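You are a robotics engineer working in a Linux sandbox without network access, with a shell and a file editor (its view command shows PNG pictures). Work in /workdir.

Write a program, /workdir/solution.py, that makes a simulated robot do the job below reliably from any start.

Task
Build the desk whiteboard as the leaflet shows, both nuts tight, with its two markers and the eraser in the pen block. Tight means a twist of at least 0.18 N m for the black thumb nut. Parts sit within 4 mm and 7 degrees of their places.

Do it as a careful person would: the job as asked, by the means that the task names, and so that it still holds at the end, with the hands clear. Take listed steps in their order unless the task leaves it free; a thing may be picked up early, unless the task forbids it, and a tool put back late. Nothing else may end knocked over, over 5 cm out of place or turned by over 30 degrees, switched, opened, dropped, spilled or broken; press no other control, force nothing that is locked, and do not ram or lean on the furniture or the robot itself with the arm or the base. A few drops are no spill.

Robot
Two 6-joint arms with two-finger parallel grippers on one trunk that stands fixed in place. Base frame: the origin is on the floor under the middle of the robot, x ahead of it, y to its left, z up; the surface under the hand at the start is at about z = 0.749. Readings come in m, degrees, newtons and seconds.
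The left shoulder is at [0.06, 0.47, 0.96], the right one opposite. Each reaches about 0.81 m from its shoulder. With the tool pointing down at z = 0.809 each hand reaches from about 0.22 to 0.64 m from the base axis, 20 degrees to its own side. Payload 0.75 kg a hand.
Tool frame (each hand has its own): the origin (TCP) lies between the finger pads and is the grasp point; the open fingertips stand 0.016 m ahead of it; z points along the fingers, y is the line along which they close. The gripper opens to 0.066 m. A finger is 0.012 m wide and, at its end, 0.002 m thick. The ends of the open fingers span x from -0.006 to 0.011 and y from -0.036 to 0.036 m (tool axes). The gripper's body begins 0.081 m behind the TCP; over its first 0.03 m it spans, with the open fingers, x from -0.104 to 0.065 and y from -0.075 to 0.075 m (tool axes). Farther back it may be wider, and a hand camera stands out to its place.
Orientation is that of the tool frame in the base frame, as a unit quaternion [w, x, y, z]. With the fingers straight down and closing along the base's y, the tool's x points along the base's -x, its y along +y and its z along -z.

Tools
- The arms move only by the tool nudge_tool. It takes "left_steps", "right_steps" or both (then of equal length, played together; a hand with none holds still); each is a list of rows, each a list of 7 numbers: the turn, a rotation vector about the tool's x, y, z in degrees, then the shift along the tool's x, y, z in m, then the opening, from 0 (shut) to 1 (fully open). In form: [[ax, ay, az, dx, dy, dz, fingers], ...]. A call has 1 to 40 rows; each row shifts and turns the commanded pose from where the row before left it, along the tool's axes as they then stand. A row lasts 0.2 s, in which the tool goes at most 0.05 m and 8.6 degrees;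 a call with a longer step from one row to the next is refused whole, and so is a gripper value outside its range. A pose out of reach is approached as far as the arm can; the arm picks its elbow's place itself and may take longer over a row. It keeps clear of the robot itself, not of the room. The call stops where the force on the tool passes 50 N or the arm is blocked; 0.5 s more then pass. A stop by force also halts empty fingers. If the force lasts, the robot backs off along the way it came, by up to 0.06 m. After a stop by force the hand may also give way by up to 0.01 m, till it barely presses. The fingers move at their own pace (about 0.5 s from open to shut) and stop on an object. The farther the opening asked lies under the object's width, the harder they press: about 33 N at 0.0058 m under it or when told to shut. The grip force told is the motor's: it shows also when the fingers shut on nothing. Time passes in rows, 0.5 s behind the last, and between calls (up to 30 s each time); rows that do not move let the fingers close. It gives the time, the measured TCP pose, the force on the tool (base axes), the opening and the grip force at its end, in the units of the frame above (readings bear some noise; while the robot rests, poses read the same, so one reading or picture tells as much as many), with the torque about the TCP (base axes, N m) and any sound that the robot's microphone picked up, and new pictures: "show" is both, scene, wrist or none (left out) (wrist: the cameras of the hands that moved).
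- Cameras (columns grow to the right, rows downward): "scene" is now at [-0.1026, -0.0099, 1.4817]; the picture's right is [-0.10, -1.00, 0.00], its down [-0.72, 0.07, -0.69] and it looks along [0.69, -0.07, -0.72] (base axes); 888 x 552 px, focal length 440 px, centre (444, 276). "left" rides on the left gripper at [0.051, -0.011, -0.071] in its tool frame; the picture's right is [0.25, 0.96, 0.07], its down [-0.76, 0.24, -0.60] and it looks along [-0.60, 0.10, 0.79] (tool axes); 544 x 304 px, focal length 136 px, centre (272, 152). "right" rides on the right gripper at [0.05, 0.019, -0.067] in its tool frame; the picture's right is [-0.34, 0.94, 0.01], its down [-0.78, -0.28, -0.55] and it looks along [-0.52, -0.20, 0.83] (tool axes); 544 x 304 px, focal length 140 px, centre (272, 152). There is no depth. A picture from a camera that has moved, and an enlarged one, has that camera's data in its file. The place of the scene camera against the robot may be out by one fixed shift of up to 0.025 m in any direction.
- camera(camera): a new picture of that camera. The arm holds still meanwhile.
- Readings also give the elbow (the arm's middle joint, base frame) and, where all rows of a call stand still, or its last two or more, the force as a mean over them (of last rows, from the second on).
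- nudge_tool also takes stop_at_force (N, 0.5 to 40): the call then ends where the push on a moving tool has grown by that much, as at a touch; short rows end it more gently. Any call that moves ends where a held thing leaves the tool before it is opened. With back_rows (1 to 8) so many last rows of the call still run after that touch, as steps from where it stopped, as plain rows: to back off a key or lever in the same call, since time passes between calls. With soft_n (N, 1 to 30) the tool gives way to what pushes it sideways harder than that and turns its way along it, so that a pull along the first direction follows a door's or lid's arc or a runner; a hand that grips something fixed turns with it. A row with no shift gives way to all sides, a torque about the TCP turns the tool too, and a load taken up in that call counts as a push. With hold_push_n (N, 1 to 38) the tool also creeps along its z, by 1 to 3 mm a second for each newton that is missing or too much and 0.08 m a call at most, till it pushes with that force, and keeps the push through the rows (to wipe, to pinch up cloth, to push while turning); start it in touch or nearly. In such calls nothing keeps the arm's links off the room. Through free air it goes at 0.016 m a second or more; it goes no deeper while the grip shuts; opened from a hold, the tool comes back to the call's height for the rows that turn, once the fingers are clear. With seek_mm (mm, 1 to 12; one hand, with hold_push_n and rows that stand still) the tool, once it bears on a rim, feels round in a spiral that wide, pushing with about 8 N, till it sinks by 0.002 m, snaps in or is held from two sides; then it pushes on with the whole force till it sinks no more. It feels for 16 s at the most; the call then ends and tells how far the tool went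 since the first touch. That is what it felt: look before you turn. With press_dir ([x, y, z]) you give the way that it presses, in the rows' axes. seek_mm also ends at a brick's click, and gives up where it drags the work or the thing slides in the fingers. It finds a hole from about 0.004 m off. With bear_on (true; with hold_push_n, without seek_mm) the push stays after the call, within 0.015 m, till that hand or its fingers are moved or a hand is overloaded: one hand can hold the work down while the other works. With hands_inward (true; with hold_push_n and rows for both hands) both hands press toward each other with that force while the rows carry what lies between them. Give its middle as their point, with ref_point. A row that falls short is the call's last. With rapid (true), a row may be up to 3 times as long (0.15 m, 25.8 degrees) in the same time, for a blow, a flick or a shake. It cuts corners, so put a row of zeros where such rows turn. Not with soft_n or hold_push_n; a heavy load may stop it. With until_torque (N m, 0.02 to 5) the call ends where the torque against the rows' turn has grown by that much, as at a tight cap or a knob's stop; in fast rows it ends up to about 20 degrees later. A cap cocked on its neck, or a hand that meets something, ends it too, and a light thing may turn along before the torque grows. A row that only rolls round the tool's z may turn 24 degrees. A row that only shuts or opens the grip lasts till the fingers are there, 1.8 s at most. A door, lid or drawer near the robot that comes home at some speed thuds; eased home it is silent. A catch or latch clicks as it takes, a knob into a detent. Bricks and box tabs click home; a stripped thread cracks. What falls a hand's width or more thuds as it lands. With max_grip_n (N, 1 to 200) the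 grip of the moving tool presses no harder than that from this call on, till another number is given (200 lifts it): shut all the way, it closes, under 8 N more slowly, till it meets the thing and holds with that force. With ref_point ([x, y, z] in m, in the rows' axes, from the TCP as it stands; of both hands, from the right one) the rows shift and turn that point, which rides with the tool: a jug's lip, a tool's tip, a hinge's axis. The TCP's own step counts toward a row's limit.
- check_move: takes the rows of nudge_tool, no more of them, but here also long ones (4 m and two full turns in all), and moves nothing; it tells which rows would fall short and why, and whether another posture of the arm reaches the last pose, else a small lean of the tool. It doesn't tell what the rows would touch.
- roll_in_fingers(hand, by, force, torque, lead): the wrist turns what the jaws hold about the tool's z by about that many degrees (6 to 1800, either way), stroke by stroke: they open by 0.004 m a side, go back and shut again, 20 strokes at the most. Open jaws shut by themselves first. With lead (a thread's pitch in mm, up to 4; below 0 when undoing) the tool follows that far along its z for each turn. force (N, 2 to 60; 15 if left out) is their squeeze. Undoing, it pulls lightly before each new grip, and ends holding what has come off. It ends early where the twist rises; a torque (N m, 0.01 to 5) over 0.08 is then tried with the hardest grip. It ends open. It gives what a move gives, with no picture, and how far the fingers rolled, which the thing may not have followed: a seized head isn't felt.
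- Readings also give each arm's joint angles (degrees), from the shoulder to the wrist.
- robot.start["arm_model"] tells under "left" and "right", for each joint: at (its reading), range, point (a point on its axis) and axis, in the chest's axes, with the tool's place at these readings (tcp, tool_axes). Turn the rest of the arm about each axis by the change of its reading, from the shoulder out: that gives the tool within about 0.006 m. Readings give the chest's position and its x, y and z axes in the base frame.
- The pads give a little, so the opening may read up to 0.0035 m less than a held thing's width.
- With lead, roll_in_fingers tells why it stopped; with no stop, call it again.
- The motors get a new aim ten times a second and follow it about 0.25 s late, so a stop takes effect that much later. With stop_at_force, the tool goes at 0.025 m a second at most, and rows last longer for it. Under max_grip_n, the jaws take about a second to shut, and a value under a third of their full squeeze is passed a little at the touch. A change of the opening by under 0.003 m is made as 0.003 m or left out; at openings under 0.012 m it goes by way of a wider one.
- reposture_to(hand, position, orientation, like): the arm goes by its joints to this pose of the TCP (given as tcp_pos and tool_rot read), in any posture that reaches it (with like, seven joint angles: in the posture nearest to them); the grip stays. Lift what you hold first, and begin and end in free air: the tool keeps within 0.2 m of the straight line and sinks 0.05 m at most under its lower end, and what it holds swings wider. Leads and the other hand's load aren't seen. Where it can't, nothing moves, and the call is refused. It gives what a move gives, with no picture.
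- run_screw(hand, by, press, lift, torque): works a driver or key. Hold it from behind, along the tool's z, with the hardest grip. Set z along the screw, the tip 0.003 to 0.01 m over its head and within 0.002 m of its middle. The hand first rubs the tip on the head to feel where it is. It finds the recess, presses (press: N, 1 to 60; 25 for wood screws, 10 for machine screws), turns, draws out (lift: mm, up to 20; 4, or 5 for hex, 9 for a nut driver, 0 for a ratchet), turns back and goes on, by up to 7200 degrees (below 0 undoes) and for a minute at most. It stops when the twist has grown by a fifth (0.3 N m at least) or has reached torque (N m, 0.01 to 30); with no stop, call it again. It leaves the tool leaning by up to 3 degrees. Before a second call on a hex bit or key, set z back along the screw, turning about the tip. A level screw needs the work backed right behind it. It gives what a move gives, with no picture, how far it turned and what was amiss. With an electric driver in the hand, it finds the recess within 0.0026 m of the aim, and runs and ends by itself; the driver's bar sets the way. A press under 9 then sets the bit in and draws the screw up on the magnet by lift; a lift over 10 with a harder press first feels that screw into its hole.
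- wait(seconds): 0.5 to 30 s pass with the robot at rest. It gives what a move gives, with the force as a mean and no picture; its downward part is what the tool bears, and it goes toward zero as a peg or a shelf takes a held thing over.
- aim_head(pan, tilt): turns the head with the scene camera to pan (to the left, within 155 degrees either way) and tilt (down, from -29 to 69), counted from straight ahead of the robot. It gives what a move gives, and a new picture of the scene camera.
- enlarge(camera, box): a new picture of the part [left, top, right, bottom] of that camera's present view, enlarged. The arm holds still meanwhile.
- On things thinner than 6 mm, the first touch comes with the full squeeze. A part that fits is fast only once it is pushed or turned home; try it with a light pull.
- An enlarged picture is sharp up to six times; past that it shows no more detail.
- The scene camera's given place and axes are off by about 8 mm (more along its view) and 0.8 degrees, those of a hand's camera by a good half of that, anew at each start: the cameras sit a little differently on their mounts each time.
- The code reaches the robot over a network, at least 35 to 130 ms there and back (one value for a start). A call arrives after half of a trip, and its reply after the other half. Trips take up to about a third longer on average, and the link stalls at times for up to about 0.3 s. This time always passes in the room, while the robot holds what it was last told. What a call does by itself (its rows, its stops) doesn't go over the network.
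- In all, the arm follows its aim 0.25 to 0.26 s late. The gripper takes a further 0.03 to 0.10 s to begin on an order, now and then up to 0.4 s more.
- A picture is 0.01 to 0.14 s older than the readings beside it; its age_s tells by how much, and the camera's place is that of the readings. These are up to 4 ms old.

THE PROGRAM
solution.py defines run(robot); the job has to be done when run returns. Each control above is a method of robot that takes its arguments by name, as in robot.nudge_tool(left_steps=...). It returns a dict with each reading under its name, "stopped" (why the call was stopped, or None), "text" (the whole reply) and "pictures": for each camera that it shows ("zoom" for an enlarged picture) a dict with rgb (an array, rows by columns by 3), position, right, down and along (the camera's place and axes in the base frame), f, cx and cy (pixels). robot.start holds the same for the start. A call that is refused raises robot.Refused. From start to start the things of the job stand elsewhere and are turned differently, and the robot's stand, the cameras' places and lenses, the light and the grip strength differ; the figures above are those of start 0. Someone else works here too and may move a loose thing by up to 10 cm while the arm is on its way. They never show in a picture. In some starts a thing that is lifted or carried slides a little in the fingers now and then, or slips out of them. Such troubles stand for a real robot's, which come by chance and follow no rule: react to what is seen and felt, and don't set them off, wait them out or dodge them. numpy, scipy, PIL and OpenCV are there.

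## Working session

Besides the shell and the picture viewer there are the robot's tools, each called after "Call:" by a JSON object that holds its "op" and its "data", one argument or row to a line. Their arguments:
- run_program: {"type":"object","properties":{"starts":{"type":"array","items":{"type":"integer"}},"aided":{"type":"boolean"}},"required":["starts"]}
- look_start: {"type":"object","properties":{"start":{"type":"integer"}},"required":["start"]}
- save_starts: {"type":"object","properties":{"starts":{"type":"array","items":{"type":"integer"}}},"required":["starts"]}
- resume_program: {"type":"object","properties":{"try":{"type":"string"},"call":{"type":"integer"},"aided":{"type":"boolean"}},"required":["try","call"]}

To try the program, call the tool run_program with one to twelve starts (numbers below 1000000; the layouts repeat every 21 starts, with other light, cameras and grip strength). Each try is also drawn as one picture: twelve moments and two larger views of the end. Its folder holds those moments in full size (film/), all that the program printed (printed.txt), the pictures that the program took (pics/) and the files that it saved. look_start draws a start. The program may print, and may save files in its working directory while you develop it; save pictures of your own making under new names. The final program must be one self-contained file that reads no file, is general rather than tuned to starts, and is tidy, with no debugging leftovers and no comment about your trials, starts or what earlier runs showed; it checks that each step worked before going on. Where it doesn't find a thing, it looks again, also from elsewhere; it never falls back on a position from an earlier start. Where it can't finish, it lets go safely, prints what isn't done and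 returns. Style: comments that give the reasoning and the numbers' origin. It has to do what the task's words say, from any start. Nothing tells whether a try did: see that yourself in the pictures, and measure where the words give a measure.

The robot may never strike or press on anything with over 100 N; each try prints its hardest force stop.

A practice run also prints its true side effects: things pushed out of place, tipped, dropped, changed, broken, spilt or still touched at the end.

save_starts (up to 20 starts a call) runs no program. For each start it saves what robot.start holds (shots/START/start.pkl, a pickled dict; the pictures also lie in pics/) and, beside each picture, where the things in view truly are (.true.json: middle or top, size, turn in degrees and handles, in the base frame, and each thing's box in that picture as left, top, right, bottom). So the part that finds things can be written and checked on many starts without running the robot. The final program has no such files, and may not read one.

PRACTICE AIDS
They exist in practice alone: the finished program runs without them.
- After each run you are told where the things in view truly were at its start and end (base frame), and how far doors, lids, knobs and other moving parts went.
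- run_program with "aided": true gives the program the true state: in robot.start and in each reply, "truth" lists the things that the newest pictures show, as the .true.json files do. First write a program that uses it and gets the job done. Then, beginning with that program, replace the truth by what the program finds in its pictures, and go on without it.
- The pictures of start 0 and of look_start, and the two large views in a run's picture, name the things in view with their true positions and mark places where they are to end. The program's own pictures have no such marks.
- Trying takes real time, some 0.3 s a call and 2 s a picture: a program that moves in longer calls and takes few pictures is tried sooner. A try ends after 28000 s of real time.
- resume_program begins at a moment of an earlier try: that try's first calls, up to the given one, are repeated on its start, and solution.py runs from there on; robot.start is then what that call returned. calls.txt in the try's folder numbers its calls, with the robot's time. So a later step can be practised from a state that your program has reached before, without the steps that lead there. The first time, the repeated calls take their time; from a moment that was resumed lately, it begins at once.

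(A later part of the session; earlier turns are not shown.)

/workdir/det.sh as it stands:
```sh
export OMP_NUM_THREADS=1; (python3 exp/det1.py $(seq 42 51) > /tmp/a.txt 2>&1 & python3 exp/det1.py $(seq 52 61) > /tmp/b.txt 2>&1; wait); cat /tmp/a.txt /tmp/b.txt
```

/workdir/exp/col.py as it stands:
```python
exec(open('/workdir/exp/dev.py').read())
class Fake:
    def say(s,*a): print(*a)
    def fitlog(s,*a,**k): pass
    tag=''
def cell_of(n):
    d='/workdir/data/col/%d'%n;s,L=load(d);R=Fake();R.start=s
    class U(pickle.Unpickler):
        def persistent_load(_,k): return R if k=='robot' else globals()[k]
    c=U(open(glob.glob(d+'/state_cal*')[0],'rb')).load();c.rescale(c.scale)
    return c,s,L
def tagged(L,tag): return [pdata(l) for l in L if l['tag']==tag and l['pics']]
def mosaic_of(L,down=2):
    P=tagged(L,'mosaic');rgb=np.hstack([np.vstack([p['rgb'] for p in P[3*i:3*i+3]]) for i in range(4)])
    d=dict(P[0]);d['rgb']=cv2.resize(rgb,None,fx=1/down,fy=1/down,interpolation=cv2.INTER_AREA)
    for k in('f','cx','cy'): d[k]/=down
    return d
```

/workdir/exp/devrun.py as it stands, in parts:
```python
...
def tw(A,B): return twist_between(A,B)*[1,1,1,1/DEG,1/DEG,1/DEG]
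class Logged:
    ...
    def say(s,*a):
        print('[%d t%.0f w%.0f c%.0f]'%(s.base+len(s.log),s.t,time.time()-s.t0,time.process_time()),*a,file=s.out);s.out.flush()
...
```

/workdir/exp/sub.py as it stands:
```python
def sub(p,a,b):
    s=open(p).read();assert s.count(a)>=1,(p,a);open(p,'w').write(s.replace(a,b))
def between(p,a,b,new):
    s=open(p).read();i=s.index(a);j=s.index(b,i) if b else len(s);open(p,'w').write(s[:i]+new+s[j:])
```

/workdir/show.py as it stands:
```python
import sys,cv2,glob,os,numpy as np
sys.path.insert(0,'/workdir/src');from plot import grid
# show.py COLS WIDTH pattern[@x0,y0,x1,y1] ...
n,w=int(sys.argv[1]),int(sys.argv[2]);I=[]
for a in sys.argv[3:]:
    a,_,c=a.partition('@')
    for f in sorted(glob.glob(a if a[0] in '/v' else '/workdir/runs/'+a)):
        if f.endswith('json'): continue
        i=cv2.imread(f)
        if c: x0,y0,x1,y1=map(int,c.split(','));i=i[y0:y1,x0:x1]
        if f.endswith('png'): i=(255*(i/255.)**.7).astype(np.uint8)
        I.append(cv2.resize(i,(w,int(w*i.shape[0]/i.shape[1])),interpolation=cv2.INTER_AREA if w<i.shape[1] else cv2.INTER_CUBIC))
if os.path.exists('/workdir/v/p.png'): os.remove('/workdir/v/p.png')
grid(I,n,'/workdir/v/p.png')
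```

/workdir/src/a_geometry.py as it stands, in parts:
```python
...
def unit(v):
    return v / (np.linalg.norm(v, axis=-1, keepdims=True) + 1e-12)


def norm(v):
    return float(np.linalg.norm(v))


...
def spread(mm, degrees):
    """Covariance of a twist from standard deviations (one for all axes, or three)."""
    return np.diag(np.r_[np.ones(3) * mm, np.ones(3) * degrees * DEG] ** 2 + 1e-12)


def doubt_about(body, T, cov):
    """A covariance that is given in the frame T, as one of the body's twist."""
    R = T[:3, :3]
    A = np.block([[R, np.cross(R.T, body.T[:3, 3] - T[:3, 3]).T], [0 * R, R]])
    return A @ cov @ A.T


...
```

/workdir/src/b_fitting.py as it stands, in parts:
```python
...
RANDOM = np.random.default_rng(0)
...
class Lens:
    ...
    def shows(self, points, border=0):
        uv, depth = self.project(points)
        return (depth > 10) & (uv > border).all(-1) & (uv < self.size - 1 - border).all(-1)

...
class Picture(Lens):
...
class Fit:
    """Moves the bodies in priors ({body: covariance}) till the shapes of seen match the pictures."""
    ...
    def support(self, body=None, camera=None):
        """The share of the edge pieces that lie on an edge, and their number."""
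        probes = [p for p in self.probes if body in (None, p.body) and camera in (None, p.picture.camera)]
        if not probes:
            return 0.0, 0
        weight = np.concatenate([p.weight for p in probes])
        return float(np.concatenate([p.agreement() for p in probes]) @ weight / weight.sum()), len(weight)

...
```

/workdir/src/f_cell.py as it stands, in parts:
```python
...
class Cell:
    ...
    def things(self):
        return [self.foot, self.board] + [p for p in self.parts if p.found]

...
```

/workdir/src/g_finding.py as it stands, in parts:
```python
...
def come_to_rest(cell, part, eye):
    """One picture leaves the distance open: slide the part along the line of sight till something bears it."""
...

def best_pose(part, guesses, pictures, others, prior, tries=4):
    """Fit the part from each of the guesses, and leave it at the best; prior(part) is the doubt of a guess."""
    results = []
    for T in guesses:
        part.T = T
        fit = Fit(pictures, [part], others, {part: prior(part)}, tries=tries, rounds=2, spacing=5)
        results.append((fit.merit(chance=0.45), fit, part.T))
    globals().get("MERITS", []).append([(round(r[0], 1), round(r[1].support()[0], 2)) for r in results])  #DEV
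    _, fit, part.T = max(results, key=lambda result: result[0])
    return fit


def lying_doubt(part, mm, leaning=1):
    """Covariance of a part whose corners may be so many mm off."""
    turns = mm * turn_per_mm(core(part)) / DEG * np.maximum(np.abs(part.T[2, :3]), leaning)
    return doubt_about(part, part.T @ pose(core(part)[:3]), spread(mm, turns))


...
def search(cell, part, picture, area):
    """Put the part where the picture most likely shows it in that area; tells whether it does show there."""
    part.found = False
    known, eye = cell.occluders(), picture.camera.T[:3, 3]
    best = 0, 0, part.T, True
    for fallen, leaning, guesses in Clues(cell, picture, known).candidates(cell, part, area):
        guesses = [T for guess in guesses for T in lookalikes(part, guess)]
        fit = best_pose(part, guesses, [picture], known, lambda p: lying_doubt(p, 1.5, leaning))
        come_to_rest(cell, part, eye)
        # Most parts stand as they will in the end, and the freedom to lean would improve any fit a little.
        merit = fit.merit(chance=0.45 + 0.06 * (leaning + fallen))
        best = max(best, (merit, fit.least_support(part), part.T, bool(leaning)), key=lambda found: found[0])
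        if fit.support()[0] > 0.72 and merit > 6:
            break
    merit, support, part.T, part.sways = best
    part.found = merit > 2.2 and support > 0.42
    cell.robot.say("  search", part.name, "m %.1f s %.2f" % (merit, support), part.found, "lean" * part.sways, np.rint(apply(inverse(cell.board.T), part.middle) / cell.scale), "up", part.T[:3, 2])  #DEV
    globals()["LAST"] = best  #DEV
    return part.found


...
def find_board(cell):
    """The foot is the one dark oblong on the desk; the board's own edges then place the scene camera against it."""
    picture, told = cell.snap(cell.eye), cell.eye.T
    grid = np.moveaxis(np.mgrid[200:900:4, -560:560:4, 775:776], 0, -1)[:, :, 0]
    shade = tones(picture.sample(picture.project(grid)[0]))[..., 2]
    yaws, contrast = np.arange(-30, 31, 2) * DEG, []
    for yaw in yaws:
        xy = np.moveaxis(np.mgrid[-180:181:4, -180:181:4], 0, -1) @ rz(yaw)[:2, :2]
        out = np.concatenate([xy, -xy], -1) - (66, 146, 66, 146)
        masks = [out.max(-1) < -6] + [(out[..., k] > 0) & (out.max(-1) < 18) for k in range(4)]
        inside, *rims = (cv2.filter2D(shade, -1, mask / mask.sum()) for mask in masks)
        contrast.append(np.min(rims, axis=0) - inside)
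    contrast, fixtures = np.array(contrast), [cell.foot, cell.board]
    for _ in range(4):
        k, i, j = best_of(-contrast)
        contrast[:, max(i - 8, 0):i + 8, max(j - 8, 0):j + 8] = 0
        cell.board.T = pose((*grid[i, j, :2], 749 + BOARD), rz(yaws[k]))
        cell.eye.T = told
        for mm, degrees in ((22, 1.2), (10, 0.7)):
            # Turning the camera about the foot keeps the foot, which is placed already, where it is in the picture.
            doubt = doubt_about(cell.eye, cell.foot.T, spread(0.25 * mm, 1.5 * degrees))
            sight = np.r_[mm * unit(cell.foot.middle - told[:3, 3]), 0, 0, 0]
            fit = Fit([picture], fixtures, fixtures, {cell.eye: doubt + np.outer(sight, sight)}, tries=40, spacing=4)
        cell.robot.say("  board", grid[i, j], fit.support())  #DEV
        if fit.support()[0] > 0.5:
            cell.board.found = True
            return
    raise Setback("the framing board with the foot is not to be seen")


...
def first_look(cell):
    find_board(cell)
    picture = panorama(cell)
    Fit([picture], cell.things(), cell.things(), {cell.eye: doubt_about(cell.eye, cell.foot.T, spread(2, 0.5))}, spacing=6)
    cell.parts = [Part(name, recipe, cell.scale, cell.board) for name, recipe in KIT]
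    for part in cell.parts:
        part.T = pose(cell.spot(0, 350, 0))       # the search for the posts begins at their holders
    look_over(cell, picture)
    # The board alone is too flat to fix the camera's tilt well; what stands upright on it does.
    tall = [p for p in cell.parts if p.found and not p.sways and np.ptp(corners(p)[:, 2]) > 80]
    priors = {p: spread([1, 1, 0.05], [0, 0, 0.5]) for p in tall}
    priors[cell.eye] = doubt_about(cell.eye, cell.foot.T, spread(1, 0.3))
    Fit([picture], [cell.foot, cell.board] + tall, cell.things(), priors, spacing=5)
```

View /workdir/v/p.png

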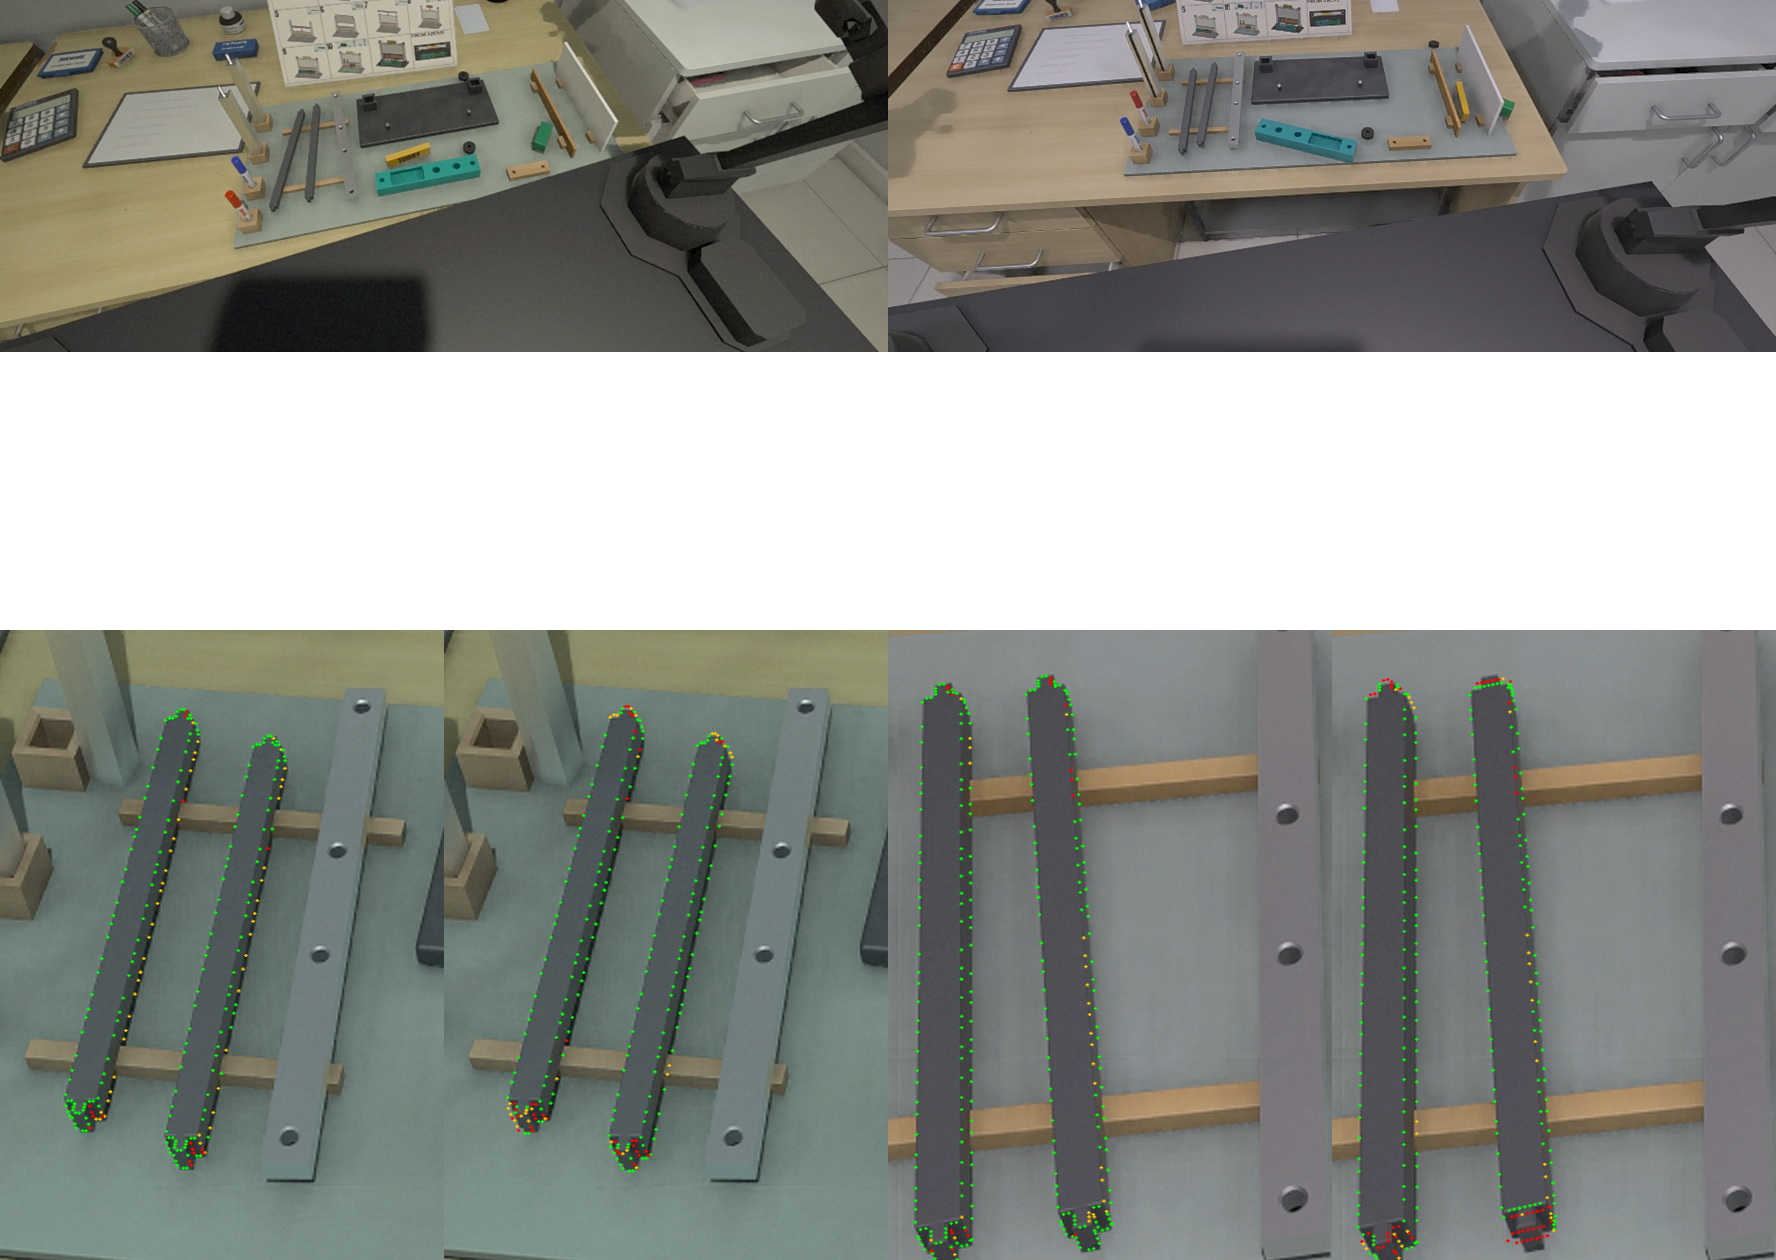

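```bash
cd /workdir && python3 - <<'E'
exec(open('exp/sub.py').read())
f='src/g_finding.py'
between(f,"    # The board alone is too flat",None,"")
sub(f,"contrast.append(np.min(rims, axis=0) - inside)","contrast.append((np.min(rims, axis=0) + np.mean(rims, axis=0) / 2 - 1.5 * inside) * picture.shows(grid, 60))")
between(f,"        for mm, degrees in ((22","        cell.robot.say(\"  board\"",'''        for seen, share in (([cell.foot], 1), ([cell.foot], 0.5), (fixtures, 0.4), (fixtures, 0.2)):
            # Turning the camera about the foot keeps the foot, which is placed already, where it is in the picture.
            doubt = doubt_about(cell.eye, cell.foot.T, spread(7, [1.5, 1.5, 3.5]))
            sight = np.r_[35 * unit(cell.foot.middle - told[:3, 3]), 0, 0, 0]
            fit = Fit([picture], seen, fixtures, {cell.eye: share ** 2 * (doubt + np.outer(sight, sight))}, 30, spacing=4)
''')
between(f,"def best_pose","def lying_doubt",'''def best_pose(part, guesses, pictures, others, prior, tries=4):
    """Fit the part from each of the guesses, and leave it at the best; prior(part) is the doubt of a guess."""
    results = []
    for T in guesses:
        part.T = T
        fit = Fit(pictures, [part], others, {part: prior(part)}, tries=tries, rounds=2 + (tries > 4), spacing=5)
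        merit = fit.merit(chance=0.45)
        # Most parts stand as they will in the end, so any other attitude has to fit clearly better.
        results.append((merit - 0.6 * math.sqrt(abs(merit)) * (part.T[2, 2] < 0.6), fit, part.T))
    globals().get("MERITS", []).append([(round(r[0], 1), round(r[1].support()[0], 2)) for r in results])  #DEV
    merit, fit, part.T = max(results, key=lambda result: result[0])
    return merit, fit


''')
between(f,"        fit = best_pose(part, guesses, [picture], known","        best = max(best, (merit",'''        merit, fit = best_pose(part, guesses, [picture], known, lambda p: lying_doubt(p, 1.5, leaning))
        come_to_rest(cell, part, eye)
        merit *= 1 - 0.2 * leaning       # the freedom to lean would improve any fit a little
''')
E
sh det.sh | sed -E 's/g[0-9./]+ \[[^]]*\]//'; for r in 016_start8 016_start5 016_start1 016_start16; do echo $r; grep -E "=====|wiggle| to [0-9]|entry" runs/$r/out.txt | sed -E 's/^\[[^]]*\] *//; s/err \[ *[^ ]+ +[^ ]+ +([^ ]+)[^]]*\].*/(\1)/' | tr -d '\n' | sed 's/=====/\n/g; s/ //g; s/\([0-9]\.[0-9]\)[0-9]/\1/g'; echo; done
```

```text
42 14+1s  NO nut d336 tilt92/0 yaw0 m 0.5 s 0.43
43 16+0s  rail d4 tilt5/0 yaw0 m 17.5 s 0.55 | rail d4 tilt7/0 yaw-0 m 13.5 s 0.54
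44 10+0s  
45 11+0s  
46 14+0s  rail d3 tilt7/0 yaw-1 m 18.3 s 0.60
47 11+0s  cork d9 tilt2/0 yaw1 m 24.7 s 0.60
48 11+0s  
49 13+0s  rail d4 tilt5/0 yaw-0 m 17.8 s 0.57 | post d4 tilt0/0 yaw90 m 15.3 s 0.43
50 13+0s  
51 14+0s  NO sign d707 tilt0/0 yaw76 m 0.0 s 0.00 | post d1 tilt0/0 yaw6 m 13.9 s 0.59
52 10+0s  
53 13+0s  nut d9 tilt19/17 yaw0 m 6.1 s 0.64
54 12+0s  rail d0 tilt90/0 yaw1 m 20.0 s 0.63
55 12+1s  sign d4 tilt105/97 yaw-11 m 16.3 s 0.69 | post d3 tilt0/0 yaw90 m 28.6 s 0.61 | NO nut d313 tilt90/0 yaw-0 m 0.8 s 0.47
56 12+0s  nut d9 tilt16/16 yaw-0 m 4.3 s 0.64
57 13+0s  rail d4 tilt6/0 yaw0 m 21.4 s 0.65
58 11+1s  NO nut d533 tilt24/0 yaw-0 m 1.5 s 0.40
59 11+1s  sign d11 tilt13/0 yaw-0 m 8.0 s 0.49 | nut d19 tilt90/46 yaw0 m 2.3 s 0.59 | NO nut d266 tilt90/46 yaw0 m 1.1 s 0.51
60 15+1s  post d160 tilt90/0 yaw21 m 7.1 s 0.56 | nut d13 tilt0/0 yaw-0 m 6.0 s 0.65 | NO nut d303 tilt90/0 yaw0 m 0.7 s 0.47
61 11+0s  nut d10 tilt18/17 yaw-0 m 5.3 s 0.66
016_start8

leftpostentry(-0.6)to17(1.2)to0(1.3)
rightpostentry(0.7)to17(1.0)to0(-0.3)
lowerrailentry(0.8)to160(0.7)to139(0.1)to109(0.4)to79(0.1)to49(-0.2)to19(0.3)to0(0.2)
corkentry(-0.7)to146(-1.2)to125(-0.9)to95(-0.8)to65(-0.0)to35(1.3)to5(0.6)to0(0.5)
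upperrailentry(-0.1)to111(1.0)to90(0.9)to60(0.8)to30(0.)to8(0.1)
panelentry(-2.1)to97(-0.9)to76(-2.9)to46(0.4)to16(-0.3)to0(0.6)
barentry(0.5)to14(5.1)wiggle(0.5)to0(2.0)
signentry(-0.0)to0(-0.1)
blockentry(0.0)to9(6.7)wiggle(-0.7)to0(2.1)
eraserentry(-0.)to1(-0.2)to0(0.5)
bluemarkerentry(1.3)to13(-0.1)to0(-0.3)
redmarkerentry(-1.0)to13(-0.2)to0(0.3)
016_start5

leftpostentry(0.4)to17(0.4)to0(0.8)
rightpostentry(-0.8)to17(-1.3)to0(0.5)
lowerrailentry(-4.3)to159(2.1)to138(11.7)wiggle(11.1)wiggle(10.9)wiggle(10.0)
016_start1

leftpostentry(-1.5)to15(0.7)to0(0.8)
rightpostentry(-1.1)to15(0.9)to0(0.7)
lowerrailentry(-0.4)to151(-0.2)to130(-0.3)to100(-1.3)to70(-1.1)to40(9.6)wiggle(0.3)to16(10.6)wiggle(1.4)
corkentry(-2.1)to137(3.7)to116(15.9)wiggle(15.6)wiggle(16.0)wiggle(3.0)to86(1.4)to56(3.4)to26(1.5)to16(0.7)
upperrailentry(0.0)to104(-0.0)to83(12.9)wiggle(0.8)to53(-0.0)to24(-0.0)
panelentry(1.6)to91(9.1)wiggle(8.7)wiggle(7.6)wiggle(7.9)
016_start16

leftpostentry(1.0)to16(0.3)to0(0.4)
rightpostentry(0.0)to16(1.1)to0(0.4)
lowerrailentry(0.4)to151(2.4)to130(0.1)to100(0.)to70(1.0)to40(12.8)wiggle(2.6)to24(5.1)wiggle(4.1)wiggle(2.9)
corkentry(-2.8)to138(4.7)wiggle(4.0)wiggle(-0.0)to117(8.4)wiggle(4.4)wiggle(1.9)to87(2.6)to57(1.9)to27(0.7)to24(0.9)
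upperrail
```

```bash
cd /workdir && cat > exp/det2.py <<'E'
exec(open('/workdir/exp/col.py').read())
for n in map(int,sys.argv[1:]):
    c,s,L=cell_of(n);M=mosaic_of(L);g=Picture(tagged(L,'tiles')[0],c.eye).grain;M['rgb']=np.clip(cv2.GaussianBlur(M['rgb'][:,:900].astype('f4'),(0,0),.5)+RANDOM.normal(size=(828,900,3))*g*.85,0,255)
    p=Picture(M,c.eye);ref=[b for b in c.parts if b.name=='post'];TT=[b.T for b in ref];c.robot.say=lambda *a:0;out=[]
    Fit([p],c.things()[:2],c.things(),{c.eye:doubt_about(c.eye,c.foot.T,spread(1,.3))},spacing=6)
    for rep in range(3):
        for b in ref: b.found=False
        for b in ref:
            search(c,b,p,(-170,170,180,520));e=min((tw(t,b.T) for t in TT),key=lambda x:norm(x[:3]))
            out.append('%.0f'%LAST[0]+('' if norm(e[:3])<6 else '(BAD %.0f)'%norm(e[:3]))+('' if abs(e[5])<10 else '(y)'))
    print(n,*out,flush=True)
E
export OMP_NUM_THREADS=1; (python3 exp/det2.py $(seq 42 51) > /tmp/a.txt 2>&1 & python3 exp/det2.py $(seq 52 61) > /tmp/b.txt 2>&1; wait); cat /tmp/a.txt /tmp/b.txt; python3 show.py 2 700 '/workdir/data/col/60/pics/008_zoom.png' '/workdir/data/col/49/pics/00[78]_zoom.png' '/workdir/data/col/55/pics/008_zoom.png'
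```

```text
42 53 25 53 25 53 25
43 19 9 19 10 19 10
44 31 29 31 29 31 29
45 38 26 38 26 38 26
46 29 19 29 18 29 19
47 40 29 40 29 40 29
48 52 29 52 29 52 29
49 25 14(y) 26 15(y) 26 14(y)
50 37 29 37 29 37 29
51 30 8(y) 30 17 30 8(y)
52 38 30 39 30 38 30
53 49 43 49 43 49 42
54 60 34 60 34 60 34
55 43 29(y) 43 29(y) 43 29(y)
56 30 23 30 23 30 25
57 32 22(y) 32 22(y) 32 22(y)
58 35 38 35 36 36 36
59 46 32 46 32 43 33
60 48 33 47 20 47 34
61 51 45 51 44 50 44
```

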